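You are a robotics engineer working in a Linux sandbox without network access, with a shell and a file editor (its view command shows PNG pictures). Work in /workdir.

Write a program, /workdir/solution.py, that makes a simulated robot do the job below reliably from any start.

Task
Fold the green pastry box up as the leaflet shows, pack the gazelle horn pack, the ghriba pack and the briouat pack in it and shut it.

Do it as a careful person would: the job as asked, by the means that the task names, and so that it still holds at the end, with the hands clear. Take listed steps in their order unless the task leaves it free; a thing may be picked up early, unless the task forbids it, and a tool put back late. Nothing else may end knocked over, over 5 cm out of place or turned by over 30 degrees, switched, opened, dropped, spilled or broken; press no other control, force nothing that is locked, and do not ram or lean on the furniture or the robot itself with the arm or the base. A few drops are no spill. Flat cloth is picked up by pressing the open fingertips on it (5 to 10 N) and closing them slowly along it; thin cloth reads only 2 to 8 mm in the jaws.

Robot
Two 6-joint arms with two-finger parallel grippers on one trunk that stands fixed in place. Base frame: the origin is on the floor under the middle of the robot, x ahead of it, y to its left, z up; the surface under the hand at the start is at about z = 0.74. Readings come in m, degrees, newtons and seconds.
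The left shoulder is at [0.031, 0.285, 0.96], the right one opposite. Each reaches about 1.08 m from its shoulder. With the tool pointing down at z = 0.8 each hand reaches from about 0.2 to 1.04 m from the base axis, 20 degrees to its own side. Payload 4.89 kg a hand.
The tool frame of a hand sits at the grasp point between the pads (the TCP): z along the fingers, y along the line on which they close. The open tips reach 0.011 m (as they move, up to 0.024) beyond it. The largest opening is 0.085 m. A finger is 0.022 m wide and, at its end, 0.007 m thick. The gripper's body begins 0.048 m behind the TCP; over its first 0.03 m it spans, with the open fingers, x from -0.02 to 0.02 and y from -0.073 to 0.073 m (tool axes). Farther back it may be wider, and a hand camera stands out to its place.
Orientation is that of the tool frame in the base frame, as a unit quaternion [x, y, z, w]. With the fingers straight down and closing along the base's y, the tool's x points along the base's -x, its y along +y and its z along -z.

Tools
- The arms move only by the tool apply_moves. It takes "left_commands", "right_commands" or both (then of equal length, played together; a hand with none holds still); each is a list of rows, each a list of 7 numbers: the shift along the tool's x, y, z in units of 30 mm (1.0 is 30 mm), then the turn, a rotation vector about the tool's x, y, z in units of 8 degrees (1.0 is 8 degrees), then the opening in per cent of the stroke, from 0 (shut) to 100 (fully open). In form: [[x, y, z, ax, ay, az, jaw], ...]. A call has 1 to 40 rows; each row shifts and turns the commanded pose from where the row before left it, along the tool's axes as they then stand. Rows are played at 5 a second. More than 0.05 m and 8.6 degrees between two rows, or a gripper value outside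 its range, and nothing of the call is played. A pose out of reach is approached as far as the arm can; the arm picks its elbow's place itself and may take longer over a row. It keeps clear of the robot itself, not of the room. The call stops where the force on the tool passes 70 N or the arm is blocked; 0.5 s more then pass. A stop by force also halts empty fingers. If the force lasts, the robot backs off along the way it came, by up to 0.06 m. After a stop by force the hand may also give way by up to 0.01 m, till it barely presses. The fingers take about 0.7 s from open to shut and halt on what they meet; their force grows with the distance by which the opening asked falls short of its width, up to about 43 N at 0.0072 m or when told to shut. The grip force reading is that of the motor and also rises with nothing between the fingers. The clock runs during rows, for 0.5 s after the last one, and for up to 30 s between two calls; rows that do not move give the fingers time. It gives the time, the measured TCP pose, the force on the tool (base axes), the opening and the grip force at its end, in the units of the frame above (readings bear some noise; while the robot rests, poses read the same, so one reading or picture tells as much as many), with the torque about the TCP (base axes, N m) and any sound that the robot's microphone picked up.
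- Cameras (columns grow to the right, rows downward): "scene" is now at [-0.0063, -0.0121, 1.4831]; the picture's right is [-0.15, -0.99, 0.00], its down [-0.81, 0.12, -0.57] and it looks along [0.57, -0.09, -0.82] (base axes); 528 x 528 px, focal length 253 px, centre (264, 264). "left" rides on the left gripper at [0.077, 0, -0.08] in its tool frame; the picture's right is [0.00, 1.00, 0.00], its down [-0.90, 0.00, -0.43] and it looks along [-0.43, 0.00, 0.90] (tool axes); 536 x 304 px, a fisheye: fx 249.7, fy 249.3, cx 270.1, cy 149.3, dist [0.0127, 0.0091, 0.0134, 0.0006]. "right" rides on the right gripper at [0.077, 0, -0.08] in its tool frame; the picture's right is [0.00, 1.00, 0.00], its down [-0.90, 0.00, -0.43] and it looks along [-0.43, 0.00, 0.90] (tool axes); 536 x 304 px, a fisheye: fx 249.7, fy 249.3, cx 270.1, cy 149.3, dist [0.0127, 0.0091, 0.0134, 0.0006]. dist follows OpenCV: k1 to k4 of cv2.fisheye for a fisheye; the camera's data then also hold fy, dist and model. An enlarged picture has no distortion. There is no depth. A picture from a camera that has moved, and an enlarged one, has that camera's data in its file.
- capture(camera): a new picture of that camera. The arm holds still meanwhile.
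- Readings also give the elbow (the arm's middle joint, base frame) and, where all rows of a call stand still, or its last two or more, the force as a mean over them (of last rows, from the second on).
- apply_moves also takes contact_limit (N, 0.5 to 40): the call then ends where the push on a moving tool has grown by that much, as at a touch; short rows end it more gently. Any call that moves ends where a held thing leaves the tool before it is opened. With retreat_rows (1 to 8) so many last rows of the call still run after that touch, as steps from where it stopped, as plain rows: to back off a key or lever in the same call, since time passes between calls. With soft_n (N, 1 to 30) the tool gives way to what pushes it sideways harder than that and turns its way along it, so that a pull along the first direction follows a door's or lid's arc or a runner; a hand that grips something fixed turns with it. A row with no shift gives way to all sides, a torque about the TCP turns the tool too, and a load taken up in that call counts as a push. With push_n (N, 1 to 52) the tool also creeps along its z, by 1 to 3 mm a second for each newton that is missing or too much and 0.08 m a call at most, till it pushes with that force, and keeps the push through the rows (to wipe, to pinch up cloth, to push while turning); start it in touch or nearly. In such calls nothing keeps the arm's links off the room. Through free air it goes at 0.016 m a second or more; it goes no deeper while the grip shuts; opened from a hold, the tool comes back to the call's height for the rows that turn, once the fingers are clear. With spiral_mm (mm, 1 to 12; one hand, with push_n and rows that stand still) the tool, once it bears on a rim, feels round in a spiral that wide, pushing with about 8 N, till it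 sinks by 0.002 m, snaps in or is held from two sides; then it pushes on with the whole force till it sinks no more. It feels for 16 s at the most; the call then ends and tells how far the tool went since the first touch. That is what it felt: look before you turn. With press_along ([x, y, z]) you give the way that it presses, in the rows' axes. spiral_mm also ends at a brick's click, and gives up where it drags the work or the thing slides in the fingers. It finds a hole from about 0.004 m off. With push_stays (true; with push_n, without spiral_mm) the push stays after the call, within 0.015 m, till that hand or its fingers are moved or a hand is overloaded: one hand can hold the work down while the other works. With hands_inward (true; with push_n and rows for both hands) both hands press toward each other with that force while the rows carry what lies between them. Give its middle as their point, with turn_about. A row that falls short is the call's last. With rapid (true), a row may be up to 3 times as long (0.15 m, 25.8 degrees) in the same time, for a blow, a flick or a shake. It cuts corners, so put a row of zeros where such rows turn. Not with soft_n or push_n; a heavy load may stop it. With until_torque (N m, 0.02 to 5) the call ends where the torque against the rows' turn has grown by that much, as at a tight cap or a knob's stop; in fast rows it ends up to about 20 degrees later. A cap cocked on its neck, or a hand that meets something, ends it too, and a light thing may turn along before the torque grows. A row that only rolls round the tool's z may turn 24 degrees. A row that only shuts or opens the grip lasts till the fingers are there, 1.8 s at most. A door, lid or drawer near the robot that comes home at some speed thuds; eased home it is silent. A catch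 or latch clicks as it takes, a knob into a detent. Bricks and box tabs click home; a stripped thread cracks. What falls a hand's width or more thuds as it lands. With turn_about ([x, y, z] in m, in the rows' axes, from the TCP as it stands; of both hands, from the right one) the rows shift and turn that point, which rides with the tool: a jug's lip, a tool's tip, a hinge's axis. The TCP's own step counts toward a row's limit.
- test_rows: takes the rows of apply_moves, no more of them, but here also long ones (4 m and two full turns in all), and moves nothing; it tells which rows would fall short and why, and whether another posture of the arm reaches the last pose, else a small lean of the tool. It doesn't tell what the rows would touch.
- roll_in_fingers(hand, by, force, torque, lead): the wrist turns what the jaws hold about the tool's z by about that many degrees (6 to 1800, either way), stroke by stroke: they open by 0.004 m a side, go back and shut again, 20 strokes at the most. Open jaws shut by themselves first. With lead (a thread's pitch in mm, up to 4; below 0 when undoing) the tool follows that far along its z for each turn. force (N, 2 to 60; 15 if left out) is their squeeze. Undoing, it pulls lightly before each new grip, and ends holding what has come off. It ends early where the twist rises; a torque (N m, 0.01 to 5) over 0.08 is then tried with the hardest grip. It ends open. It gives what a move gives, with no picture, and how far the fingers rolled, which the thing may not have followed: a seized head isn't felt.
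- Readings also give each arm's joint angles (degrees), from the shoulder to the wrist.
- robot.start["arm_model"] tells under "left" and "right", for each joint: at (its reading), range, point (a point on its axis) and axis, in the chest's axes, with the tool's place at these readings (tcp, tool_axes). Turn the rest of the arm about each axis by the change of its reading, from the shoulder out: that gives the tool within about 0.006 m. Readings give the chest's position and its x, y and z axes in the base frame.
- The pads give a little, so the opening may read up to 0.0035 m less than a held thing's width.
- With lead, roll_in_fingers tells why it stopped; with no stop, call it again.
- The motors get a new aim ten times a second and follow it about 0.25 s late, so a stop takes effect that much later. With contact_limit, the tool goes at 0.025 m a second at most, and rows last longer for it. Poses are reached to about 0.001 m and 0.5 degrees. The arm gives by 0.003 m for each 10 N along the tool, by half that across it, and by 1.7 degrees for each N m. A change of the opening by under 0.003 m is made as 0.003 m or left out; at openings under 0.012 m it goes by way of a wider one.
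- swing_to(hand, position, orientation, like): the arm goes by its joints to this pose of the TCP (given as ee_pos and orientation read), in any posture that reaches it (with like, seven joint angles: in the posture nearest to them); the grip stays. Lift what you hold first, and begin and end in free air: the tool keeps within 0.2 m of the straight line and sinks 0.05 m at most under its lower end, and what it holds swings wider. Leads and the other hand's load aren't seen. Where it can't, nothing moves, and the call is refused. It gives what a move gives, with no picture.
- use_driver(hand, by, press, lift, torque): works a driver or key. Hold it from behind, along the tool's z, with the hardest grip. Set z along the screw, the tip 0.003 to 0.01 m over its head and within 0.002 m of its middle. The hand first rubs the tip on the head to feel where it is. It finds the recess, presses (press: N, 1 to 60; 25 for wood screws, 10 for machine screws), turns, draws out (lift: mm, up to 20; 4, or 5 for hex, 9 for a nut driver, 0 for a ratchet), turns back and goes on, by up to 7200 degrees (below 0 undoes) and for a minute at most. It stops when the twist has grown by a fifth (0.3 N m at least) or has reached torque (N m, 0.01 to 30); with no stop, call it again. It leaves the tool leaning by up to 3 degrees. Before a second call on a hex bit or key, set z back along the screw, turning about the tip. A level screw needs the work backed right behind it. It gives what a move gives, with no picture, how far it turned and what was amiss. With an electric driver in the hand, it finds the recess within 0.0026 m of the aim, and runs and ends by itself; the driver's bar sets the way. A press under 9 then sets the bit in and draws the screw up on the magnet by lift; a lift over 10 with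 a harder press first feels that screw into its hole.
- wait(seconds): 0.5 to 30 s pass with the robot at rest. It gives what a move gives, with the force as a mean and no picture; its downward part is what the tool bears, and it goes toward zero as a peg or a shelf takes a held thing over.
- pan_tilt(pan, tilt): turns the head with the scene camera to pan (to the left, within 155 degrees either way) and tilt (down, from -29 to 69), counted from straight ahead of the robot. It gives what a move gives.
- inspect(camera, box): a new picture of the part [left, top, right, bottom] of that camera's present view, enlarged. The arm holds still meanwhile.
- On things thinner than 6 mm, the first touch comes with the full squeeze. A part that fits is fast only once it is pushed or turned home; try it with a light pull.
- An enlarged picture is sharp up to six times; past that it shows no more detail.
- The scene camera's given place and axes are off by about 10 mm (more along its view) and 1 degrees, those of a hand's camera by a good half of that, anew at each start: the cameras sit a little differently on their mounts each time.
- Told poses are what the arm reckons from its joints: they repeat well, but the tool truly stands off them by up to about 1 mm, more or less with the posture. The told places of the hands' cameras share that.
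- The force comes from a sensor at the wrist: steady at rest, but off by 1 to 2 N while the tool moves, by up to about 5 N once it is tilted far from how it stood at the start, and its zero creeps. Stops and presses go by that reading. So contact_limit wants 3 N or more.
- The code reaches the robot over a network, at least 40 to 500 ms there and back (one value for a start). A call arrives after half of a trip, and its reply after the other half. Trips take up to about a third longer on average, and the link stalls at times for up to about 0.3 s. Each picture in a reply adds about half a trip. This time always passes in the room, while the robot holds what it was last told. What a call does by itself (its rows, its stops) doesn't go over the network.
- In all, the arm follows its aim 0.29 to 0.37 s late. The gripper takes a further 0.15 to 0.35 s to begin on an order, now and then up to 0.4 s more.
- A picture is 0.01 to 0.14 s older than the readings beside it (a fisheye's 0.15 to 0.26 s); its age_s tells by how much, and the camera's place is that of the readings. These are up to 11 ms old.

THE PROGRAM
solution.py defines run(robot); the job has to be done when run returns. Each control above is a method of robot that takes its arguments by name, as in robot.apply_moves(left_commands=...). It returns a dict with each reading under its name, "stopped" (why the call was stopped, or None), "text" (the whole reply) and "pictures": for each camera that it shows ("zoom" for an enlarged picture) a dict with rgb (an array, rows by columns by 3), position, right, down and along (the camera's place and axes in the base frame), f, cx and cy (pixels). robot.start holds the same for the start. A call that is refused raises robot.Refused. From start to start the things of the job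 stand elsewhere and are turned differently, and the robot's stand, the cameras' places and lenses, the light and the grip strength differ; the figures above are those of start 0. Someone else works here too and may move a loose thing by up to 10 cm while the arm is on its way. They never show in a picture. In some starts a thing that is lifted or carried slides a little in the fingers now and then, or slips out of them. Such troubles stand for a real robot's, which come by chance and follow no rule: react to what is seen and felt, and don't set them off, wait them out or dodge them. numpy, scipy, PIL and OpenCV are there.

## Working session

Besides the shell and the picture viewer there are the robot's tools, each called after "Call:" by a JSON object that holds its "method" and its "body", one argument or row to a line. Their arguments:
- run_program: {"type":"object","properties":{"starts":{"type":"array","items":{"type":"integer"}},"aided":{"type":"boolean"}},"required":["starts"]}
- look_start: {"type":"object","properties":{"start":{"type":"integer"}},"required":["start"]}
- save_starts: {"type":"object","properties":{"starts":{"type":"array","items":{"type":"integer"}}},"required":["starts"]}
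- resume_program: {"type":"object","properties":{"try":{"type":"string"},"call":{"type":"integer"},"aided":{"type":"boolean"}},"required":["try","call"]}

Start 0 reads:
t: 0.0
left_ee_pos: [0.6635, 0.1547, 0.9789]
left_orientation: [-0.001, 1.0, 0.0, 0.0]
left_ft_force: [0.0, 0.0, 0.0]
left_wrist_torque: [0.0, 0.0, 0.0]
left_grip_width: 0.085
left_grip_force: 0.1
left_joint angles: [12.0, 24.3, 0.0, 84.6, 108.9, 90.0, 12.1]
left_elbow: [0.229, 0.3769, 1.3469]
right_ee_pos: [0.6145, -0.3745, 1.0625]
right_orientation: [-0.001, 1.0, -0.002, 0.0]
right_ft_force: [0.0, 0.0, 0.0]
right_wrist_torque: [0.0, 0.0, 0.0]
right_grip_width: 0.085
right_grip_force: 0.2
right_joint angles: [-9.2, 7.5, 0.0, 93.8, 101.3, 90.2, -9.3]
right_elbow: [0.116, -0.4219, 1.3809]
chest position: [-0.0001, 0.0, 0.9601]
chest axes: [[1.0, 0.0004, 0.0], [-0.0004, 1.0, 0.0], [0.0, 0.0, 1.0]]
head pan, tilt: [-8.6, 55.1]
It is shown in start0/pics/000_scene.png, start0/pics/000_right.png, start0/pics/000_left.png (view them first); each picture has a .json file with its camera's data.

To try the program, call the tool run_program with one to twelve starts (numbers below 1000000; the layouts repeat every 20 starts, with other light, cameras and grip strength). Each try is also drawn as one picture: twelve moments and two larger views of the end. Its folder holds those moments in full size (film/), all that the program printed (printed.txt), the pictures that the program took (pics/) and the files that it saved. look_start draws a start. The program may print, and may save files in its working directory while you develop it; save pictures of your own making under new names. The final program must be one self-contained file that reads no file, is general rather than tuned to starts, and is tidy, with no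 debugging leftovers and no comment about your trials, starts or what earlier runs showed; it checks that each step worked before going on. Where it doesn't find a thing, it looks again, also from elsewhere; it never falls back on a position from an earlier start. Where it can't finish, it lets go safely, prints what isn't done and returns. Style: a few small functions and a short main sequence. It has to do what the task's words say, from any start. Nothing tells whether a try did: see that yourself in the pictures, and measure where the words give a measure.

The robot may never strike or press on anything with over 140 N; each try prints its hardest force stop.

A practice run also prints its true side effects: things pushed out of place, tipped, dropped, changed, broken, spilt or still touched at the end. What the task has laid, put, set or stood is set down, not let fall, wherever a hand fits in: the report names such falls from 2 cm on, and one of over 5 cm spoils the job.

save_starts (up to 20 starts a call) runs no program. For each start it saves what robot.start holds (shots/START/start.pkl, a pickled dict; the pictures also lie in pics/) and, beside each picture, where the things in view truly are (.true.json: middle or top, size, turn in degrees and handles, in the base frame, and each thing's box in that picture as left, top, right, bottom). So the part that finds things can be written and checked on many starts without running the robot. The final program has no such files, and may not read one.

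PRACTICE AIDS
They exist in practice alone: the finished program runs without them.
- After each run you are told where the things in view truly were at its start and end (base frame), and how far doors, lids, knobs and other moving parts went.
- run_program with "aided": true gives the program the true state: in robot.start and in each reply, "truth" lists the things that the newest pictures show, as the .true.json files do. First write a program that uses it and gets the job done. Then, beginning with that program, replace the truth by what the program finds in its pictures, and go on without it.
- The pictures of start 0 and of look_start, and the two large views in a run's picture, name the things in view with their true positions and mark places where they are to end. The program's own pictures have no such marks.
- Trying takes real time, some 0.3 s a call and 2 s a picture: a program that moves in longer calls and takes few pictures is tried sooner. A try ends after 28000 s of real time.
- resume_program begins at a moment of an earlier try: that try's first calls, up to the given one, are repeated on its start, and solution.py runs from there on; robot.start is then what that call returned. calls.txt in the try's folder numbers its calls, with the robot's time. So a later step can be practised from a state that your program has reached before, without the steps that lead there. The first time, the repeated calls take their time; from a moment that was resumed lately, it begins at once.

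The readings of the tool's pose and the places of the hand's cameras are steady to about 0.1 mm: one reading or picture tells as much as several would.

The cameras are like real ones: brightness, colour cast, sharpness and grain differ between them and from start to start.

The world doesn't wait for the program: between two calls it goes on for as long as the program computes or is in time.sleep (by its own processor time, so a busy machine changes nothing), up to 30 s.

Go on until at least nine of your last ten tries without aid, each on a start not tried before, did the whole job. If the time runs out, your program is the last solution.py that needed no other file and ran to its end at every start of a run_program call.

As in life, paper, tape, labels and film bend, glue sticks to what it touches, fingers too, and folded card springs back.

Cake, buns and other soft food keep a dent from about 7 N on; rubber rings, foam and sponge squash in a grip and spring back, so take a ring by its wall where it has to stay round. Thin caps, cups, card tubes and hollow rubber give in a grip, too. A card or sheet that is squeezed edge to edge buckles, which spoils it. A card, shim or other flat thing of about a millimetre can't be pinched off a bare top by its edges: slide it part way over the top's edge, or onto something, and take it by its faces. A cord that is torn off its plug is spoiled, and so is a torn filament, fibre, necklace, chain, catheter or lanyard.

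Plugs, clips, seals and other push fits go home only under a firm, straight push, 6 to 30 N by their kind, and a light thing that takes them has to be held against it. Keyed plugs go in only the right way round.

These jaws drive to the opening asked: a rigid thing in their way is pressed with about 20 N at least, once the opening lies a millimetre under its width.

```bash
cd /workdir; ls -laR . | head -50; cat start0/pics/*.json; nproc; free -g; python3 -V; pip list 2>/dev/null | head -50
```

```text
.:
total 16
drwxr-xr-x  4 agent agent 4096 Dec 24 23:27 .
drwxr-xr-x 22 root  root  4096 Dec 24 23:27 ..
drwxr-xr-x  2 agent agent 4096 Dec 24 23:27 pics
drwxr-xr-x  3 agent agent 4096 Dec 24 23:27 start0

./pics:
total 8
drwxr-xr-x 2 agent agent 4096 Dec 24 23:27 .
drwxr-xr-x 4 agent agent 4096 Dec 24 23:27 ..

./start0:
total 12
drwxr-xr-x 3 agent agent 4096 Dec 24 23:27 .
drwxr-xr-x 4 agent agent 4096 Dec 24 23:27 ..
drwxr-xr-x 2 agent agent 4096 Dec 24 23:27 pics

./start0/pics:
total 932
drwxr-xr-x 2 agent agent   4096 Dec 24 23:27 .
drwxr-xr-x 3 agent agent   4096 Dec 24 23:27 ..
-rw-r--r-- 1 agent agent    269 Jan  1  1970 000_left.json
-rw-r--r-- 1 agent agent 218508 Jan  1  1970 000_left.png
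-rw-r--r-- 1 agent agent    271 Jan  1  1970 000_right.json
-rw-r--r-- 1 agent agent 265503 Jan  1  1970 000_right.png
-rw-r--r-- 1 agent agent    201 Jan  1  1970 000_scene.json
-rw-r--r-- 1 agent agent 442506 Jan  1  1970 000_scene.png
{"position": [0.5865, 0.1543, 1.0594], "right": [0.0001, 1.0, -0.0], "down": [0.9023, -0.0001, 0.4312], "along": [0.4312, -0.0001, -0.9023], "f": 249.7, "cx": 270.1, "cy": 149.3, "fy": 249.3, "dist": [0.0127, 0.0091, 0.0134, 0.0006], "model": "fisheye", "age_s": 0.238}{"position": [0.5379, -0.3741, 1.1425], "right": [0.0001, 1.0, -0.0034], "down": [0.9027, 0.0014, 0.4303], "along": [0.4303, -0.003, -0.9027], "f": 249.7, "cx": 270.1, "cy": 149.3, "fy": 249.3, "dist": [0.0127, 0.0091, 0.0134, 0.0006], "model": "fisheye", "age_s": 0.206}{"position": [-0.0063, -0.0121, 1.4831], "right": [-0.1496, -0.9888, 0.0], "down": [-0.8109, 0.1227, -0.5722], "along": [0.5658, -0.0856, -0.8201], "f": 252.6, "cx": 264.0, "cy": 264.0, "age_s": 0.025}2
               total        used        free      shared  buff/cache   available
Mem:               3           0           3           0           0           3
Swap:              0           0           0
Python 3.13.15
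```

View /workdir/start0/pics/000_scene.png

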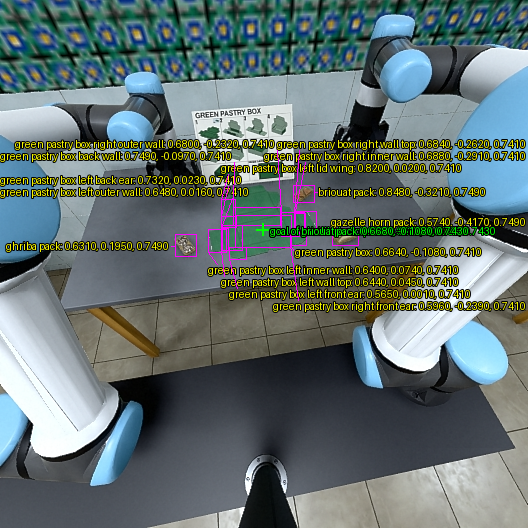

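View /workdir/start0/pics/000_left.png

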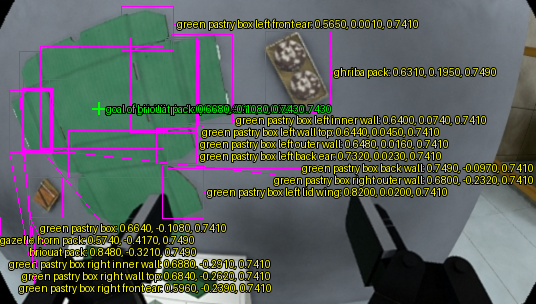

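View /workdir/start0/pics/000_right.png

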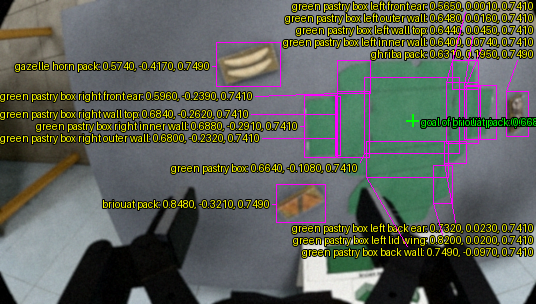

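Call:
{"method": "save_starts", "body": {
  "starts": [0,1,2,3,4,5,6,7,8,9,10,11,12,13,14,15,16,17,18,19]
}}

```text
shots/0: start.pkl, pics/000_scene.true.json, pics/000_right.true.json, pics/000_left.true.json
shots/1: start.pkl, pics/000_scene.true.json, pics/000_right.true.json, pics/000_left.true.json
shots/2: start.pkl, pics/000_scene.true.json, pics/000_right.true.json, pics/000_left.true.json
shots/3: start.pkl, pics/000_scene.true.json, pics/000_right.true.json, pics/000_left.true.json
shots/4: start.pkl, pics/000_scene.true.json, pics/000_right.true.json, pics/000_left.true.json
shots/5: start.pkl, pics/000_scene.true.json, pics/000_right.true.json, pics/000_left.true.json
shots/6: start.pkl, pics/000_scene.true.json, pics/000_right.true.json, pics/000_left.true.json
shots/7: start.pkl, pics/000_scene.true.json, pics/000_right.true.json, pics/000_left.true.json
shots/8: start.pkl, pics/000_scene.true.json, pics/000_right.true.json, pics/000_left.true.json
shots/9: start.pkl, pics/000_scene.true.json, pics/000_right.true.json, pics/000_left.true.json
shots/10: start.pkl, pics/000_scene.true.json, pics/000_right.true.json, pics/000_left.true.json
shots/11: start.pkl, pics/000_scene.true.json, pics/000_right.true.json, pics/000_left.true.json
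shots/12: start.pkl, pics/000_scene.true.json, pics/000_right.true.json, pics/000_left.true.json
shots/13: start.pkl, pics/000_scene.true.json, pics/000_right.true.json, pics/000_left.true.json
shots/14: start.pkl, pics/000_scene.true.json, pics/000_right.true.json, pics/000_left.true.json
shots/15: start.pkl, pics/000_scene.true.json, pics/000_right.true.json, pics/000_left.true.json
shots/16: start.pkl, pics/000_scene.true.json, pics/000_right.true.json, pics/000_left.true.json
shots/17: start.pkl, pics/000_scene.true.json, pics/000_right.true.json, pics/000_left.true.json
shots/18: start.pkl, pics/000_scene.true.json, pics/000_right.true.json, pics/000_left.true.json
shots/19: start.pkl, pics/000_scene.true.json, pics/000_right.true.json, pics/000_left.true.json
```

```bash
cd /workdir; cat > solution.py <<'E'
from PIL import Image
def run(robot):
    s=robot.start
    print({k:(v if k!='pictures' else None) for k,v in s.items()})
    for i,b in enumerate([[185,95,300,210],[190,100,250,160],[240,100,300,160],[190,140,250,200],[240,140,300,200],[170,150,370,350]]):
        r=robot.inspect(camera='scene',box=b)
        print(r['text'])
        Image.fromarray(r['pictures']['zoom']['rgb']).save('z%d.png'%i)
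E
python3 -c "import numpy,scipy,cv2,PIL;print(numpy.__version__,scipy.__version__,cv2.__version__,PIL.__version__)"; python3 -c "import matplotlib"; python3 -c "import mujoco"; which gcc g++
```

```text
2.3.5 1.16.1 4.12.0 12.3.0Traceback (most recent call last):
  File "<string>", line 1, in <module>
    import matplotlib
ModuleNotFoundError: No module named 'matplotlib'
which: no gcc in (/usr/local/sbin:/usr/local/bin:/usr/sbin:/usr/bin:/sbin:/bin)
which: no g++ in (/usr/local/sbin:/usr/local/bin:/usr/sbin:/usr/bin:/sbin:/bin)
```

Call:
{"method": "run_program", "body": {
  "starts": [0],
  "aided": true
}}

```text
start 0: the program ran to its end; ended at 1 s after 6 calls; force stops 0; side effects: none; picture: runs/002_start0/film.png
truly, at the start (base frame, m): green pastry box middle [0.664, -0.108, 0.741], turned -83.0 degrees; gazelle horn pack middle [0.574, -0.417, 0.749], turned -164.0 degrees; green pastry box inside top [0.668, -0.108, 0.743], turned -83.0 degrees; ghriba pack middle [0.631, 0.195, 0.749], turned -62.0 degrees; briouat pack middle [0.848, -0.321, 0.749], turned 37.0 degrees; green pastry box left inner wall middle [0.64, 0.074, 0.741], turned to 0.0 degrees (shut 90.0, open 0.0); green pastry box left wall top middle [0.644, 0.045, 0.741], turned to 0.0 degrees (shut 90.0, open 0.0); green pastry box left outer wall middle [0.648, 0.016, 0.741], turned to -0.0 degrees (shut 90.0, open 0.0); green pastry box left back ear middle [0.732, 0.023, 0.741], turned to 0.0 degrees (shut 90.0, open 0.0); green pastry box left front ear middle [0.565, 0.001, 0.741], turned to -0.0 degrees (shut 90.0, open 0.0); green pastry box left lid wing middle [0.82, 0.02, 0.741], turned to 0.0 degrees (shut 90.0, open 0.0); green pastry box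 right inner wall middle [0.688, -0.291, 0.741], turned to 0.0 degrees (shut 90.0, open 0.0); green pastry box right wall top middle [0.684, -0.262, 0.741], turned to 0.0 degrees (shut 90.0, open 0.0); green pastry box right front ear middle [0.596, -0.239, 0.741], turned to -0.0 degrees (shut 90.0, open 0.0); green pastry box back wall middle [0.749, -0.097, 0.741], turned to -0.0 degrees (shut 90.0, open 0.0); green pastry box right outer wall middle [0.68, -0.232, 0.741], turned to -0.0 degrees (shut 90.0, open 0.0)
truly, at the end (base frame, m): green pastry box middle [0.664, -0.108, 0.741], turned -83.0 degrees; gazelle horn pack middle [0.574, -0.417, 0.749], turned -164.0 degrees; green pastry box inside top [0.668, -0.108, 0.743], turned -83.0 degrees; ghriba pack middle [0.631, 0.195, 0.749], turned -62.0 degrees; briouat pack middle [0.848, -0.321, 0.749], turned 37.0 degrees; green pastry box left inner wall middle [0.64, 0.074, 0.741], turned to 0.0 degrees (shut 90.0, open 0.0); green pastry box left wall top middle [0.644, 0.045, 0.741], turned to 0.0 degrees (shut 90.0, open 0.0); green pastry box left outer wall middle [0.648, 0.016, 0.741], turned to -0.0 degrees (shut 90.0, open 0.0); green pastry box left back ear middle [0.732, 0.023, 0.741], turned to 0.0 degrees (shut 90.0, open 0.0); green pastry box left front ear middle [0.565, 0.001, 0.741], turned to -0.0 degrees (shut 90.0, open 0.0); green pastry box left lid wing middle [0.82, 0.02, 0.741], turned to 0.0 degrees (shut 90.0, open 0.0); green pastry box right inner wall middle [0.688, -0.291, 0.741], turned to 0.0 degrees (shut 90.0, open 0.0); green pastry box right wall top middle [0.684, -0.262, 0.741], turned to 0.0 degrees (shut 90.0, open 0.0); green pastry box right front ear middle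 [0.596, -0.239, 0.741], turned to -0.0 degrees (shut 90.0, open 0.0); green pastry box back wall middle [0.749, -0.097, 0.741], turned to -0.0 degrees (shut 90.0, open 0.0); green pastry box right outer wall middle [0.68, -0.232, 0.741], turned to -0.0 degrees (shut 90.0, open 0.0)
truly, parts that move: green pastry box left inner wall turns from 90 (shut) to 0 (open) degrees: 0 at the start, 0 to 0 on the way, 0 at the end; green pastry box left wall top turns from 90 (shut) to 0 (open) degrees: 0 at the start, 0 to 0 on the way, 0 at the end; green pastry box left outer wall turns from 90 (shut) to 0 (open) degrees: -0 at the start, -0 to -0 on the way, -0 at the end; green pastry box left back ear turns from 90 (shut) to 0 (open) degrees: 0 at the start, 0 to 0 on the way, 0 at the end; green pastry box left front ear turns from 90 (shut) to 0 (open) degrees: -0 at the start, -0 to -0 on the way, -0 at the end; green pastry box left lid wing turns from 90 (shut) to 0 (open) degrees: 0 at the start, 0 to 0 on the way, 0 at the end; green pastry box right inner wall turns from 90 (shut) to 0 (open) degrees: 0 at the start, 0 to 0 on the way, 0 at the end; green pastry box right wall top turns from 90 (shut) to 0 (open) degrees: 0 at the start, 0 to 0 on the way, 0 at the end
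.262, 0.741], 'moves': 'turns', 'axis': [-0.99, -0.13, 0.0], 'pivot': [0.684, -0.258, 0.741], 'now': 0.0, 'shut_open': [90.0, 0.0]}, {'name': 'green pastry box right front ear', 'centre': [0.596, -0.239, 0.741], 'handles': [[0.603, -0.259, 0.741]], 'moves': 'turns', 'axis': [-0.99, -0.13, 0.0], 'pivot': [0.591, -0.213, 0.741], 'now': -0.0, 'shut_open': [90.0, 0.0]}, {'name': 'green pastry box back wall', 'centre': [0.749, -0.097, 0.741], 'moves': 'turns', 'axis': [0.13, -0.99, 0.0], 'pivot': [0.723, -0.1, 0.741], 'now': -0.0, 'shut_open': [90.0, 0.0]}, {'name': 'green pastry box right outer wall', 'centre': [0.68, -0.232, 0.741], 'moves': 'turns', 'axis': [-0.99, -0.13, 0.0], 'pivot': [0.677, -0.206, 0.741], 'now': -0.0, 'shut_open': [90.0, 0.0]}], 'pictures': None, 'arm_model': {'left': {'at': [12.04, 24.26, 0.0, 84.57, 108.87, 90.03, 12.14], 'range': [[-170.0, 170.0], [-95.0, 112.0], [0.0, 0.0], [2.0, 164.0], [-66.0, 273.0], [-170.0, 170.0], [-175.0, 175.0]], 'point': [[0.06, 0.42, 0.0], [0.0312, 0.285, 0.0], [0.0312, 0.285, 0.0], [0.2293, 0.3767, 0.3875], [0.5922, 0.2993, 0.2609], [0.5657, 0.1751, 0.2609], [0.6635, 0.1543, 0.161]], 'axis': [[0.0, 0.0, -1.0], [0.2086, 0.978, 0.0], [0.0, 0.0, 0.0], [0.2086, 0.978, 0.0], [-0.2086, -0.978, 0.0], [0.978, -0.2086, 0.0006], [-0.0007, -0.0004, 1.0]], 'slides': [False, False, False, False, False, False, False], 'tcp': [0.6637, 0.1543, 0.0189], 'tool_axes': [[-1.0, -0.0016, -0.0007], [-0.0016, 1.0, 0.0004], [0.0007, 0.0004, -1.0]]}, 'right': {'at': [-9.22, 7.53, 0.0, 93.77, 101.3, 90.15, -9.31], 'range': [[-170.0, 170.0], [-95.0, 112.0], [0.0, 0.0], [2.0, 164.0], [-66.0, 273.0], [-170.0, 170.0], [-175.0, 175.0]], 'point': [[0.06, -0.42, 0.0], [0.0821, -0.2838, 0.0], [0.0821, -0.2838, 0.0], [0.1161, -0.422, 0.4213], [0.4955, -0.4836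, 0.3445], [0.5159, -0.3582, 0.3445], [0.6146, -0.3745, 0.2445]], 'axis': [[0.0, 0.0, 1.0], [0.1602, 0.9871, 0.0], [0.0, 0.0, 0.0], [0.1602, 0.9871, 0.0], [-0.1602, -0.9871, 0.0], [-0.9871, 0.1602, 0.0], [-0.0004, -0.0027, -1.0]], 'slides': [False, False, False, False, False, False, False], 'tcp': [0.6145, -0.3749, 0.1025], 'tool_axes': [[-1.0, -0.0016, 0.0004], [-0.0016, 1.0, -0.0027], [-0.0004, -0.0027, -1.0]]}}}
4.59 times; it has an f, cx and cy of its own
8.80 times; it has an f, cx and cy of its own
8.80 times; it has an f, cx and cy of its own
8.80 times; it has an f, cx and cy of its own
8.80 times; it has an f, cx and cy of its own
2.64 times; it has an f, cx and cy of its own
```

```bash
cd /workdir; ls -R runs | head -50; python3 -c "
import json
for c in ['scene','left','right']:
  d=json.load(open('shots/0/pics/000_%s.true.json'%c))
  print(c)
  for x in (d if isinstance(d,list) else d.items()): print(x)
"
```

```text
runs:
002_start0

runs/002_start0:
calls.txt
film
film.png
pics
printed.txt
solution.py
z0.png
z1.png
z2.png
z3.png
z4.png
z5.png

runs/002_start0/film:
00_0s.png
01_0s.png
02_0s.png
03_0s.png
04_0s.png
05_0s.png
06_1s.png
07_1s.png
08_1s.png
09_1s.png
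10_1s.png
11_1s.png

runs/002_start0/pics:
000_left.json
000_left.png
000_right.json
000_right.png
000_scene.json
000_scene.png
001_zoom.json
001_zoom.png
002_zoom.json
002_zoom.png
003_zoom.json
003_zoom.png
004_zoom.json
004_zoom.png
005_zoom.json
005_zoom.png
006_zoom.json
006_zoom.png
scene
('time_s', 0.0)
('things', [{'name': 'green pastry box', 'centre': [0.664, -0.108, 0.741], 'size': [0.196, 0.118, 0.003], 'yaw': -83.0, 'tilt': 0, 'foot_top_z': [0.74, 0.743], 'box': [235, 215, 291, 247]}, {'name': 'gazelle horn pack', 'centre': [0.574, -0.417, 0.749], 'size': [0.045, 0.091, 0.019], 'yaw': -164.0, 'tilt': 0, 'foot_top_z': [0.74, 0.759], 'box': [332, 228, 358, 245]}, {'name': 'green pastry box inside', 'top': [0.668, -0.108, 0.743], 'size': [0.152, 0.091], 'yaw': -83.0}, {'name': 'ghriba pack', 'centre': [0.631, 0.195, 0.749], 'size': [0.045, 0.091, 0.019], 'yaw': -62.0, 'tilt': 0, 'foot_top_z': [0.74, 0.759], 'box': [175, 234, 196, 256]}, {'name': 'briouat pack', 'centre': [0.848, -0.321, 0.749], 'size': [0.045, 0.091, 0.019], 'yaw': 37.0, 'tilt': 0, 'foot_top_z': [0.74, 0.759], 'box': [293, 185, 314, 202]}, {'name': 'green pastry box left inner wall', 'centre': [0.64, 0.074, 0.741], 'handles': [[0.638, 0.093, 0.741]], 'moves': 'turns', 'axis': [0.99, 0.13, 0.0], 'pivot': [0.643, 0.049, 0.741], 'now': 0.0, 'shut_open': [90.0, 0.0], 'box': [208, 229, 226, 252]}, {'name': 'green pastry box left wall top', 'centre': [0.644, 0.045, 0.741], 'moves': 'turns', 'axis': [0.99, 0.13, 0.0], 'pivot': [0.644, 0.042, 0.741], 'now': 0.0, 'shut_open': [90.0, 0.0], 'box': [221, 228, 228, 250]}, {'name': 'green pastry box left outer wall', 'centre': [0.648, 0.016, 0.741], 'moves': 'turns', 'axis': [0.99, 0.13, 0.0], 'pivot': [0.651, -0.011, 0.741], 'now': -0.0, 'shut_open': [90.0,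 0.0], 'box': [222, 225, 242, 250]}, {'name': 'green pastry box left back ear', 'centre': [0.732, 0.023, 0.741], 'handles': [[0.725, 0.043, 0.741]], 'moves': 'turns', 'axis': [0.99, 0.13, 0.0], 'pivot': [0.737, -0.003, 0.741], 'now': 0.0, 'shut_open': [90.0, 0.0], 'box': [221, 216, 236, 227]}, {'name': 'green pastry box left front ear', 'centre': [0.565, 0.001, 0.741], 'handles': [[0.566, 0.022, 0.741]], 'moves': 'turns', 'axis': [0.99, 0.13, 0.0], 'pivot': [0.566, -0.025, 0.741], 'now': -0.0, 'shut_open': [90.0, 0.0], 'box': [229, 247, 246, 259]}, {'name': 'green pastry box left lid wing', 'centre': [0.82, 0.02, 0.741], 'handles': [[0.831, 0.038, 0.741]], 'moves': 'turns', 'axis': [0.99, 0.13, 0.0], 'pivot': [0.819, 0.0, 0.741], 'now': 0.0, 'shut_open': [90.0, 0.0], 'box': [221, 199, 235, 216]}, {'name': 'green pastry box right inner wall', 'centre': [0.688, -0.291, 0.741], 'handles': [[0.69, -0.309, 0.741]], 'moves': 'turns', 'axis': [-0.99, -0.13, 0.0], 'pivot': [0.685, -0.265, 0.741], 'now': 0.0, 'shut_open': [90.0, 0.0], 'box': [295, 211, 316, 232]}, {'name': 'green pastry box right wall top', 'centre': [0.684, -0.262, 0.741], 'moves': 'turns', 'axis': [-0.99, -0.13, 0.0], 'pivot': [0.684, -0.258, 0.741], 'now': 0.0, 'shut_open': [90.0, 0.0], 'box': [294, 213, 305, 232]}, {'name': 'green pastry box right front ear', 'centre': [0.596, -0.239, 0.741], 'handles': [[0.603, -0.259, 0.741]], 'moves': 'turns', 'axis': [-0.99, -0.13, 0.0], 'pivot': [0.591, -0.213, 0.741], 'now': -0.0, 'shut_open': [90.0, 0.0], 'box': [290, 233, 306, 245]}, {'name': 'green pastry box back wall', 'centre': [0.749, -0.097, 0.741], 'moves': 'turns', 'axis': [0.13, -0.99, 0.0], 'pivot': [0.723, -0.1, 0.741], 'now': -0.0, 'shut_open': [90.0, 0.0], 'box': [233, 207, 280, 225]}, {'name': 'green pastry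 box right outer wall', 'centre': [0.68, -0.232, 0.741], 'moves': 'turns', 'axis': [-0.99, -0.13, 0.0], 'pivot': [0.677, -0.206, 0.741], 'now': -0.0, 'shut_open': [90.0, 0.0], 'box': [281, 212, 304, 236]}])
left
('time_s', 0.0)
('things', [{'name': 'green pastry box', 'centre': [0.664, -0.108, 0.741], 'size': [0.196, 0.118, 0.003], 'yaw': -83.0, 'tilt': 0, 'foot_top_z': [0.74, 0.743], 'box': [40, 46, 163, 148]}, {'name': 'gazelle horn pack', 'centre': [0.574, -0.417, 0.749], 'size': [0.045, 0.091, 0.019], 'yaw': -164.0, 'tilt': 0, 'foot_top_z': [0.74, 0.759], 'box': [-28, 50, -4, 94]}, {'name': 'green pastry box inside', 'top': [0.668, -0.108, 0.743], 'size': [0.152, 0.091], 'yaw': -83.0}, {'name': 'ghriba pack', 'centre': [0.631, 0.195, 0.749], 'size': [0.045, 0.091, 0.019], 'yaw': -62.0, 'tilt': 0, 'foot_top_z': [0.74, 0.759], 'box': [265, 31, 330, 112]}, {'name': 'briouat pack', 'centre': [0.848, -0.321, 0.749], 'size': [0.045, 0.091, 0.019], 'yaw': 37.0, 'tilt': 0, 'foot_top_z': [0.74, 0.759], 'box': [29, 177, 62, 217]}, {'name': 'green pastry box left inner wall', 'centre': [0.64, 0.074, 0.741], 'handles': [[0.638, 0.093, 0.741]], 'moves': 'turns', 'axis': [0.99, 0.13, 0.0], 'pivot': [0.643, 0.049, 0.741], 'now': 0.0, 'shut_open': [90.0, 0.0], 'box': [171, 34, 232, 123]}, {'name': 'green pastry box left wall top', 'centre': [0.644, 0.045, 0.741], 'moves': 'turns', 'axis': [0.99, 0.13, 0.0], 'pivot': [0.644, 0.042, 0.741], 'now': 0.0, 'shut_open': [90.0, 0.0], 'box': [165, 39, 198, 125]}, {'name': 'green pastry box left outer wall', 'centre': [0.648, 0.016, 0.741], 'moves': 'turns', 'axis': [0.99, 0.13, 0.0], 'pivot': [0.651, -0.011, 0.741], 'now': -0.0, 'shut_open': [90.0, 0.0], 'box': [130, 37, 196, 132]}, {'name': 'green pastry box left back ear', 'centre': [0.732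, 0.023, 0.741], 'handles': [[0.725, 0.043, 0.741]], 'moves': 'turns', 'axis': [0.99, 0.13, 0.0], 'pivot': [0.737, -0.003, 0.741], 'now': 0.0, 'shut_open': [90.0, 0.0], 'box': [156, 128, 196, 163]}, {'name': 'green pastry box left front ear', 'centre': [0.565, 0.001, 0.741], 'handles': [[0.566, 0.022, 0.741]], 'moves': 'turns', 'axis': [0.99, 0.13, 0.0], 'pivot': [0.566, -0.025, 0.741], 'now': -0.0, 'shut_open': [90.0, 0.0], 'box': [121, 6, 173, 50]}, {'name': 'green pastry box left lid wing', 'centre': [0.82, 0.02, 0.741], 'handles': [[0.831, 0.038, 0.741]], 'moves': 'turns', 'axis': [0.99, 0.13, 0.0], 'pivot': [0.819, 0.0, 0.741], 'now': 0.0, 'shut_open': [90.0, 0.0], 'box': [162, 165, 203, 218]}, {'name': 'green pastry box right inner wall', 'centre': [0.688, -0.291, 0.741], 'handles': [[0.69, -0.309, 0.741]], 'moves': 'turns', 'axis': [-0.99, -0.13, 0.0], 'pivot': [0.685, -0.265, 0.741], 'now': 0.0, 'shut_open': [90.0, 0.0], 'box': [9, 90, 50, 152]}, {'name': 'green pastry box right wall top', 'centre': [0.684, -0.262, 0.741], 'moves': 'turns', 'axis': [-0.99, -0.13, 0.0], 'pivot': [0.684, -0.258, 0.741], 'now': 0.0, 'shut_open': [90.0, 0.0], 'box': [22, 88, 52, 150]}, {'name': 'green pastry box right front ear', 'centre': [0.596, -0.239, 0.741], 'handles': [[0.603, -0.259, 0.741]], 'moves': 'turns', 'axis': [-0.99, -0.13, 0.0], 'pivot': [0.591, -0.213, 0.741], 'now': -0.0, 'shut_open': [90.0, 0.0], 'box': [19, 51, 49, 90]}, {'name': 'green pastry box back wall', 'centre': [0.749, -0.097, 0.741], 'moves': 'turns', 'axis': [0.13, -0.99, 0.0], 'pivot': [0.723, -0.1, 0.741], 'now': -0.0, 'shut_open': [90.0, 0.0], 'box': [68, 130, 167, 177]}, {'name': 'green pastry box right outer wall', 'centre': [0.68, -0.232, 0.741], 'moves': 'turns', 'axis': [-0.99, -0.13, 0.0], 'pivot':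 [0.677, -0.206, 0.741], 'now': -0.0, 'shut_open': [90.0, 0.0], 'box': [23, 79, 71, 152]}])
right
('time_s', 0.0)
('things', [{'name': 'green pastry box', 'centre': [0.664, -0.108, 0.741], 'size': [0.196, 0.118, 0.003], 'yaw': -83.0, 'tilt': 0, 'foot_top_z': [0.74, 0.743], 'box': [364, 77, 459, 153]}, {'name': 'gazelle horn pack', 'centre': [0.574, -0.417, 0.749], 'size': [0.045, 0.091, 0.019], 'yaw': -164.0, 'tilt': 0, 'foot_top_z': [0.74, 0.759], 'box': [216, 42, 280, 86]}, {'name': 'green pastry box inside', 'top': [0.668, -0.108, 0.743], 'size': [0.152, 0.091], 'yaw': -83.0}, {'name': 'ghriba pack', 'centre': [0.631, 0.195, 0.749], 'size': [0.045, 0.091, 0.019], 'yaw': -62.0, 'tilt': 0, 'foot_top_z': [0.74, 0.759], 'box': [506, 91, 528, 136]}, {'name': 'briouat pack', 'centre': [0.848, -0.321, 0.749], 'size': [0.045, 0.091, 0.019], 'yaw': 37.0, 'tilt': 0, 'foot_top_z': [0.74, 0.759], 'box': [276, 184, 325, 222]}, {'name': 'green pastry box left inner wall', 'centre': [0.64, 0.074, 0.741], 'handles': [[0.638, 0.093, 0.741]], 'moves': 'turns', 'axis': [0.99, 0.13, 0.0], 'pivot': [0.643, 0.049, 0.741], 'now': 0.0, 'shut_open': [90.0, 0.0], 'box': [466, 85, 496, 139]}, {'name': 'green pastry box left wall top', 'centre': [0.644, 0.045, 0.741], 'moves': 'turns', 'axis': [0.99, 0.13, 0.0], 'pivot': [0.644, 0.042, 0.741], 'now': 0.0, 'shut_open': [90.0, 0.0], 'box': [464, 86, 480, 139]}, {'name': 'green pastry box left outer wall', 'centre': [0.648, 0.016, 0.741], 'moves': 'turns', 'axis': [0.99, 0.13, 0.0], 'pivot': [0.651, -0.011, 0.741], 'now': -0.0, 'shut_open': [90.0, 0.0], 'box': [446, 82, 478, 143]}, {'name': 'green pastry box left back ear', 'centre': [0.732, 0.023, 0.741], 'handles': [[0.725, 0.043, 0.741]], 'moves': 'turns', 'axis': [0.99, 0.13, 0.0], 'pivot': [0.737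, -0.003, 0.741], 'now': 0.0, 'shut_open': [90.0, 0.0], 'box': [444, 141, 466, 163]}, {'name': 'green pastry box left front ear', 'centre': [0.565, 0.001, 0.741], 'handles': [[0.566, 0.022, 0.741]], 'moves': 'turns', 'axis': [0.99, 0.13, 0.0], 'pivot': [0.566, -0.025, 0.741], 'now': -0.0, 'shut_open': [90.0, 0.0], 'box': [452, 60, 478, 89]}, {'name': 'green pastry box left lid wing', 'centre': [0.82, 0.02, 0.741], 'handles': [[0.831, 0.038, 0.741]], 'moves': 'turns', 'axis': [0.99, 0.13, 0.0], 'pivot': [0.819, 0.0, 0.741], 'now': 0.0, 'shut_open': [90.0, 0.0], 'box': [433, 165, 452, 203]}, {'name': 'green pastry box right inner wall', 'centre': [0.688, -0.291, 0.741], 'handles': [[0.69, -0.309, 0.741]], 'moves': 'turns', 'axis': [-0.99, -0.13, 0.0], 'pivot': [0.685, -0.265, 0.741], 'now': 0.0, 'shut_open': [90.0, 0.0], 'box': [304, 95, 336, 157]}, {'name': 'green pastry box right wall top', 'centre': [0.684, -0.262, 0.741], 'moves': 'turns', 'axis': [-0.99, -0.13, 0.0], 'pivot': [0.684, -0.258, 0.741], 'now': 0.0, 'shut_open': [90.0, 0.0], 'box': [335, 96, 340, 155]}, {'name': 'green pastry box right front ear', 'centre': [0.596, -0.239, 0.741], 'handles': [[0.603, -0.259, 0.741]], 'moves': 'turns', 'axis': [-0.99, -0.13, 0.0], 'pivot': [0.591, -0.213, 0.741], 'now': -0.0, 'shut_open': [90.0, 0.0], 'box': [337, 60, 370, 93]}, {'name': 'green pastry box back wall', 'centre': [0.749, -0.097, 0.741], 'moves': 'turns', 'axis': [0.13, -0.99, 0.0], 'pivot': [0.723, -0.1, 0.741], 'now': -0.0, 'shut_open': [90.0, 0.0], 'box': [366, 141, 448, 177]}, {'name': 'green pastry box right outer wall', 'centre': [0.68, -0.232, 0.741], 'moves': 'turns', 'axis': [-0.99, -0.13, 0.0], 'pivot': [0.677, -0.206, 0.741], 'now': -0.0, 'shut_open': [90.0, 0.0], 'box': [337, 91, 369, 157]}])
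```

View /workdir/runs/002_start0/z0.png

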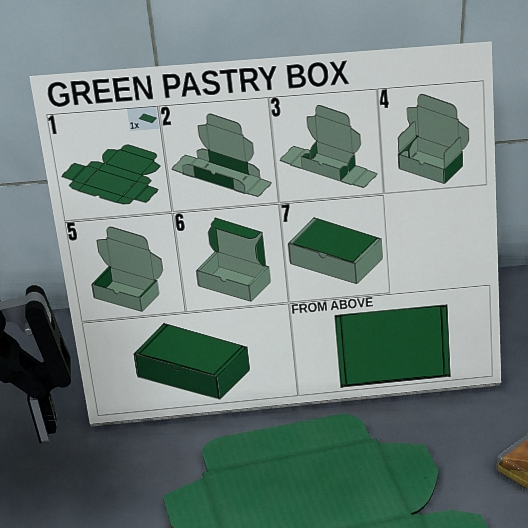

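View /workdir/runs/002_start0/z5.png

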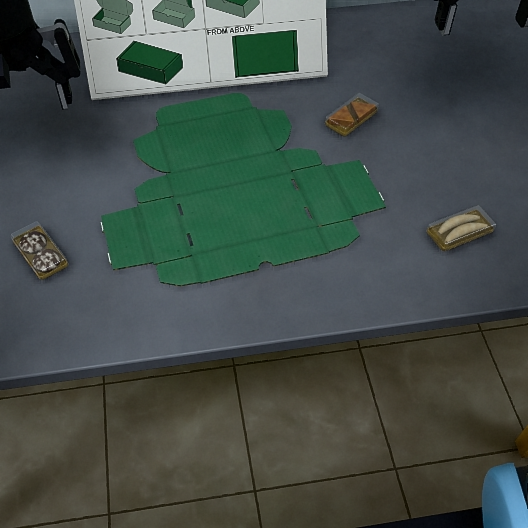

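View /workdir/runs/002_start0/film.png

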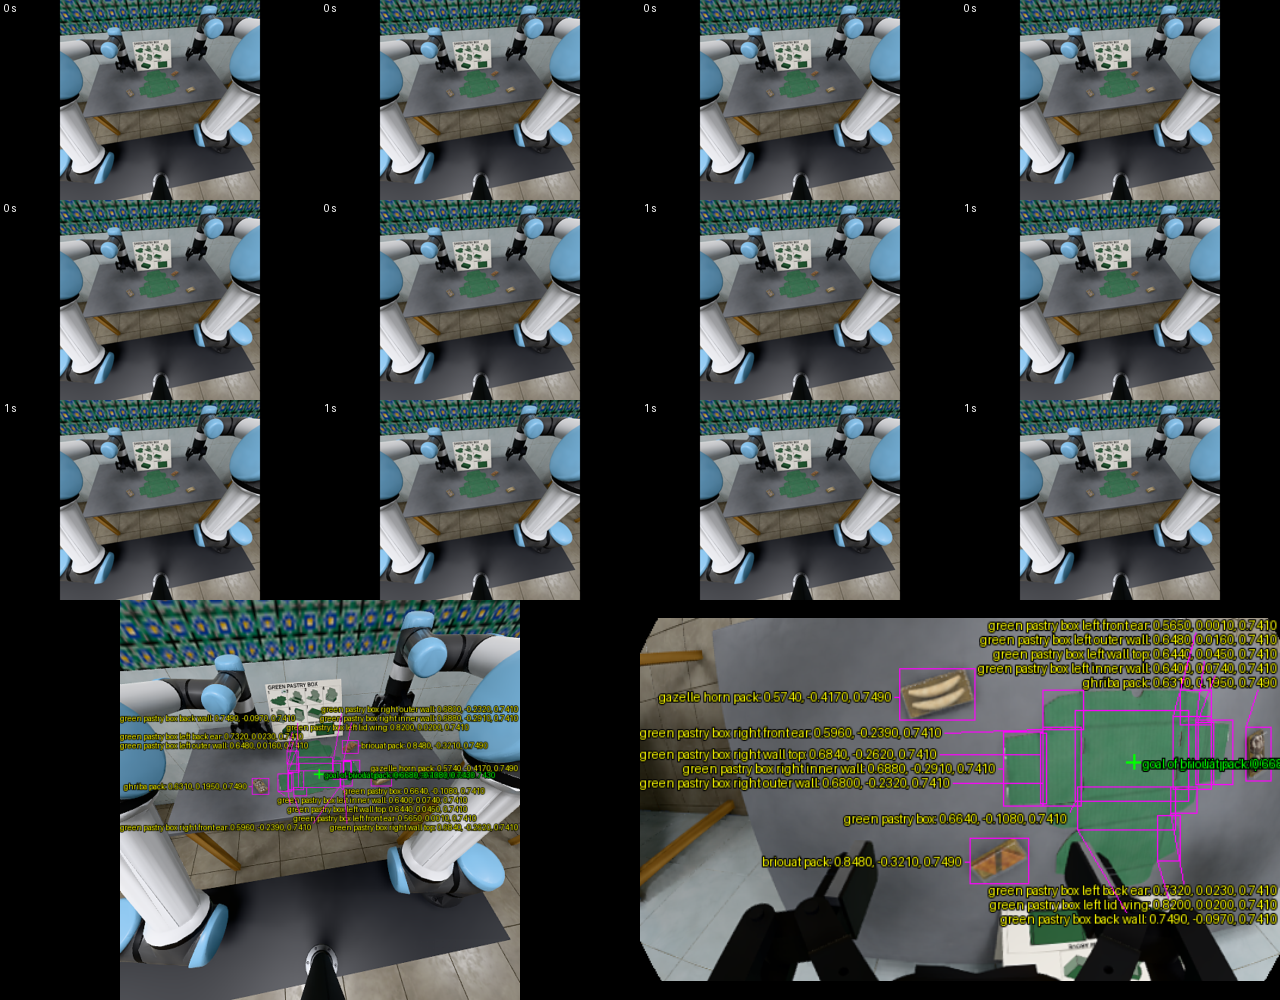

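```bash
cd /workdir; python3 -c "
from PIL import Image
ims=[Image.open('runs/002_start0/z%d.png'%i) for i in (1,2,3,4)]
print([i.size for i in ims])
W=Image.new('RGB',(1056,1056))
for k,i in enumerate(ims): W.paste(i,((k%2)*528,(k//2)*528))
W.save('pics/leaf.png')
W=Image.new('RGB',(5*400,4*300))
for s in range(20):
    i=Image.open('shots/%d/pics/000_scene.png'%s).crop((64,60,464,360))
    W.paste(i,((s%5)*400,(s//5)*300))
W.save('pics/all.png')
"
python3 -c "
import json,pickle
for s in range(20):
  d={}
  for c in ['scene','left','right']:
    for x in json.load(open('shots/%d/pics/000_%s.true.json'%(s,c)))['things']: d[x['name']]=x
  st=pickle.load(open('shots/%d/start.pkl'%s,'rb'))
  print(s,[(k.replace('green pastry','').replace(' pack',''),v['centre'],v['yaw'],v['size']) for k,v in d.items() if 'yaw' in v and 'centre' in v])
  print('    ',st['left_ee_pos'],st['right_ee_pos'],st['chest position'],st['head pan, tilt'], st['pictures']['scene']['f'])
"
```

```text
[(528, 528), (528, 528), (528, 528), (528, 528)]
0 [(' box', [0.664, -0.108, 0.741], -83.0, [0.196, 0.118, 0.003]), ('gazelle horn', [0.574, -0.417, 0.749], -164.0, [0.045, 0.091, 0.019]), ('ghriba', [0.631, 0.195, 0.749], -62.0, [0.045, 0.091, 0.019]), ('briouat', [0.848, -0.321, 0.749], 37.0, [0.045, 0.091, 0.019])]
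     [0.6635, 0.1547, 0.9789] [0.6145, -0.3745, 1.0625] [-0.0001, 0.0, 0.9601] [-8.6, 55.1] 252.6
1 [(' box', [0.534, 0.151, 0.741], -120.0, [0.196, 0.118, 0.003]), ('gazelle horn', [0.538, -0.117, 0.749], 115.0, [0.045, 0.091, 0.019]), ('ghriba', [0.449, 0.4, 0.749], -121.0, [0.045, 0.091, 0.019]), ('briouat', [0.491, -0.308, 0.749], -1.0, [0.045, 0.091, 0.019])]
     [0.5923, 0.3937, 1.0447] [0.6456, -0.2074, 1.0783] [0.0001, -0.0001, 0.9599] [6.8, 50.4] 265.2
2 [(' box', [0.584, 0.109, 0.741], -144.0, [0.196, 0.118, 0.003]), ('gazelle horn', [0.556, -0.289, 0.749], 173.0, [0.045, 0.091, 0.019]), ('ghriba', [0.666, 0.361, 0.749], 41.0, [0.045, 0.091, 0.019]), ('briouat', [0.656, -0.248, 0.749], -173.0, [0.045, 0.091, 0.019])]
     [0.6917, 0.3502, 1.0323] [0.597, -0.2572, 1.0211] [-0.0, 0.0002, 0.9599] [3.6, 53.2] 263.8
3 [(' box', [0.627, 0.038, 0.741], -21.0, [0.196, 0.118, 0.003]), ('gazelle horn', [0.595, -0.248, 0.749], 15.0, [0.045, 0.091, 0.019]), ('ghriba', [0.565, 0.328, 0.749], 96.0, [0.045, 0.091, 0.019]), ('briouat', [0.735, -0.199, 0.749], 38.0, [0.045, 0.091, 0.019])]
     [0.6019, 0.3168, 1.0397] [0.7123, -0.2221, 0.9849] [0.0001, 0.0001, 0.9599] [5.8, 51.4] 229.5
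4 [(' box', [0.68, -0.02, 0.741], -165.0, [0.196, 0.118, 0.003]), ('gazelle horn', [0.601, -0.385, 0.749], 71.0, [0.045, 0.091, 0.019]), ('ghriba', [0.664, 0.299, 0.749], 152.0, [0.045, 0.091, 0.019]), ('briouat', [0.512, -0.248, 0.749], 0.0, [0.045, 0.091, 0.019])]
     [0.5292, 0.186, 1.0611] [0.6593, -0.4477, 1.0046] [-0.0001, -0.0, 0.96] [-8.4, 47.5] 213.5
5 [(' box', [0.687, -0.022, 0.741], -26.0, [0.196, 0.118, 0.003]), ('gazelle horn', [0.623, -0.343, 0.749], 22.0, [0.045, 0.091, 0.019]), ('ghriba', [0.575, 0.259, 0.749], 99.0, [0.045, 0.091, 0.019]), ('briouat', [0.538, -0.236, 0.749], 99.0, [0.045, 0.091, 0.019])]
     [0.6817, 0.27, 1.0288] [0.6407, -0.3162, 1.0116] [-0.0001, 0.0, 0.9601] [-7.2, 50.7] 204.4
6 [(' box', [0.626, 0.1, 0.741], -145.0, [0.196, 0.118, 0.003]), ('gazelle horn', [0.518, -0.272, 0.749], -50.0, [0.045, 0.091, 0.019]), ('ghriba', [0.647, 0.391, 0.749], -100.0, [0.045, 0.091, 0.019]), ('briouat', [0.632, -0.345, 0.749], 177.0, [0.045, 0.091, 0.019])]
     [0.5318, 0.1781, 1.0602] [0.5612, -0.2094, 0.9839] [0.0, -0.0, 0.96] [-1.3, 53.4] 243.6
7 [(' box', [0.57, -0.118, 0.741], -53.0, [0.196, 0.118, 0.003]), ('gazelle horn', [0.61, -0.407, 0.749], 102.0, [0.045, 0.091, 0.019]), ('ghriba', [0.564, 0.252, 0.749], 178.0, [0.045, 0.091, 0.019]), ('briouat', [0.794, -0.334, 0.749], 154.0, [0.045, 0.091, 0.019])]
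     [0.6221, 0.1238, 0.984] [0.5598, -0.4218, 1.0072] [0.0001, -0.0001, 0.9599] [-3.2, 49.2] 265.7
8 [(' box', [0.633, -0.065, 0.741], 4.0, [0.196, 0.118, 0.003]), ('gazelle horn', [0.583, -0.269, 0.749], 110.0, [0.045, 0.091, 0.019]), ('ghriba', [0.459, 0.311, 0.749], 177.0, [0.045, 0.091, 0.019]), ('briouat', [0.775, -0.252, 0.749], -153.0, [0.045, 0.091, 0.019])]
     [0.5724, 0.2251, 1.069] [0.5471, -0.3275, 1.0818] [0.0, -0.0001, 0.96] [2.0, 52.4] 212.9
9 [(' box', [0.458, 0.016, 0.741], -60.0, [0.196, 0.118, 0.003]), ('gazelle horn', [0.669, -0.186, 0.749], -135.0, [0.045, 0.091, 0.019]), ('ghriba', [0.635, 0.306, 0.749], 140.0, [0.045, 0.091, 0.019]), ('briouat', [0.678, -0.364, 0.749], 3.0, [0.045, 0.091, 0.019]), ('leaflet', [0.898, -0.063, 0.873], -89.0, [0.42, 0.193, 0.265])]
     [0.6726, 0.168, 0.982] [0.584, -0.3191, 1.0743] [-0.0002, -0.0001, 0.96] [0.2, 54.9] 212.0
10 [(' box', [0.641, 0.066, 0.741], 144.0, [0.196, 0.118, 0.003]), ('gazelle horn', [0.627, -0.284, 0.749], -138.0, [0.045, 0.091, 0.019]), ('ghriba', [0.556, 0.335, 0.749], -158.0, [0.045, 0.091, 0.019]), ('briouat', [0.716, -0.155, 0.749], -96.0, [0.045, 0.091, 0.019])]
     [0.6996, 0.3726, 1.0581] [0.5915, -0.293, 1.0543] [-0.0, -0.0, 0.96] [7.3, 52.9] 212.6
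11 [(' box', [0.641, -0.132, 0.741], 1.0, [0.196, 0.118, 0.003]), ('gazelle horn', [0.745, -0.351, 0.749], 60.0, [0.045, 0.091, 0.019]), ('ghriba', [0.478, 0.183, 0.749], -21.0, [0.045, 0.091, 0.019]), ('briouat', [0.628, -0.412, 0.749], -22.0, [0.045, 0.091, 0.019])]
     [0.5596, 0.0302, 1.0664] [0.5168, -0.4408, 1.018] [0.0001, -0.0, 0.9598] [-7.5, 57.9] 271.3
12 [(' box', [0.541, 0.121, 0.741], 84.0, [0.196, 0.118, 0.003]), ('gazelle horn', [0.412, -0.248, 0.749], 30.0, [0.045, 0.091, 0.019]), ('ghriba', [0.509, 0.47, 0.749], 70.0, [0.045, 0.091, 0.019]), ('briouat', [0.602, -0.16, 0.749], 129.0, [0.045, 0.091, 0.019]), ('leaflet', [0.92, -0.069, 0.873], -87.0, [0.42, 0.193, 0.265])]
     [0.6377, 0.4215, 1.0752] [0.5948, -0.1717, 1.0608] [0.0, -0.0, 0.9601] [8.6, 51.0] 204.3
13 [(' box', [0.507, -0.073, 0.741], -70.0, [0.196, 0.118, 0.003]), ('gazelle horn', [0.467, -0.406, 0.749], 89.0, [0.045, 0.091, 0.019]), ('ghriba', [0.648, 0.233, 0.749], -16.0, [0.045, 0.091, 0.019]), ('briouat', [0.699, -0.434, 0.749], -89.0, [0.045, 0.091, 0.019])]
     [0.6422, 0.0789, 0.9804] [0.4526, -0.4047, 1.0124] [-0.0, 0.0, 0.96] [-11.5, 55.0] 258.2
14 [(' box', [0.564, -0.066, 0.741], -82.0, [0.196, 0.118, 0.003]), ('gazelle horn', [0.638, -0.323, 0.749], -79.0, [0.045, 0.091, 0.019]), ('ghriba', [0.762, 0.244, 0.749], 23.0, [0.045, 0.091, 0.019]), ('briouat', [0.682, -0.42, 0.749], -130.0, [0.045, 0.091, 0.019])]
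     [0.6595, 0.1933, 1.0504] [0.5735, -0.3667, 1.0355] [-0.0, -0.0001, 0.96] [-7.0, 57.7] 229.1
15 [(' box', [0.711, -0.026, 0.741], -98.0, [0.196, 0.118, 0.003]), ('gazelle horn', [0.567, -0.368, 0.749], 65.0, [0.045, 0.091, 0.019]), ('ghriba', [0.659, 0.276, 0.749], -98.0, [0.045, 0.091, 0.019]), ('briouat', [0.744, -0.318, 0.749], 68.0, [0.045, 0.091, 0.019])]
     [0.6778, 0.2527, 1.0486] [0.5924, -0.3598, 1.0038] [0.0001, -0.0001, 0.96] [-6.3, 52.5] 217.1
16 [(' box', [0.576, 0.004, 0.741], -132.0, [0.196, 0.118, 0.003]), ('gazelle horn', [0.538, -0.276, 0.749], -67.0, [0.045, 0.091, 0.019]), ('ghriba', [0.666, 0.283, 0.749], 175.0, [0.045, 0.091, 0.019]), ('briouat', [0.636, -0.438, 0.749], -78.0, [0.045, 0.091, 0.019])]
     [0.5786, 0.162, 1.0665] [0.6568, -0.3002, 1.0178] [0.0001, -0.0001, 0.9601] [-2.3, 53.2] 270.9
17 [(' box', [0.667, -0.085, 0.741], -64.0, [0.196, 0.118, 0.003]), ('gazelle horn', [0.653, -0.36, 0.749], -85.0, [0.045, 0.091, 0.019]), ('ghriba', [0.602, 0.198, 0.749], -177.0, [0.045, 0.091, 0.019]), ('briouat', [0.815, -0.369, 0.749], 107.0, [0.045, 0.091, 0.019])]
     [0.5541, 0.0857, 1.022] [0.6922, -0.3777, 1.0666] [0.0, 0.0, 0.9599] [1.8, 35.2] 226.9
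18 [(' box', [0.596, -0.073, 0.741], -87.0, [0.196, 0.118, 0.003]), ('gazelle horn', [0.672, -0.34, 0.749], -107.0, [0.045, 0.091, 0.019]), ('ghriba', [0.608, 0.231, 0.749], -75.0, [0.045, 0.091, 0.019]), ('briouat', [0.824, -0.28, 0.749], 44.0, [0.045, 0.091, 0.019])]
     [0.5789, 0.1905, 1.0239] [0.6965, -0.3421, 1.0474] [0.0001, -0.0002, 0.96] [-1.7, 39.0] 231.3
19 [(' box', [0.538, 0.107, 0.741], -59.0, [0.196, 0.118, 0.003]), ('gazelle horn', [0.451, -0.197, 0.749], -158.0, [0.045, 0.091, 0.019]), ('ghriba', [0.397, 0.362, 0.749], 174.0, [0.045, 0.091, 0.019]), ('briouat', [0.554, -0.156, 0.749], 176.0, [0.045, 0.091, 0.019])]
     [0.524, 0.296, 1.0016] [0.6875, -0.2768, 1.0128] [-0.0001, -0.0002, 0.96] [13.9, 57.0] 210.2
```

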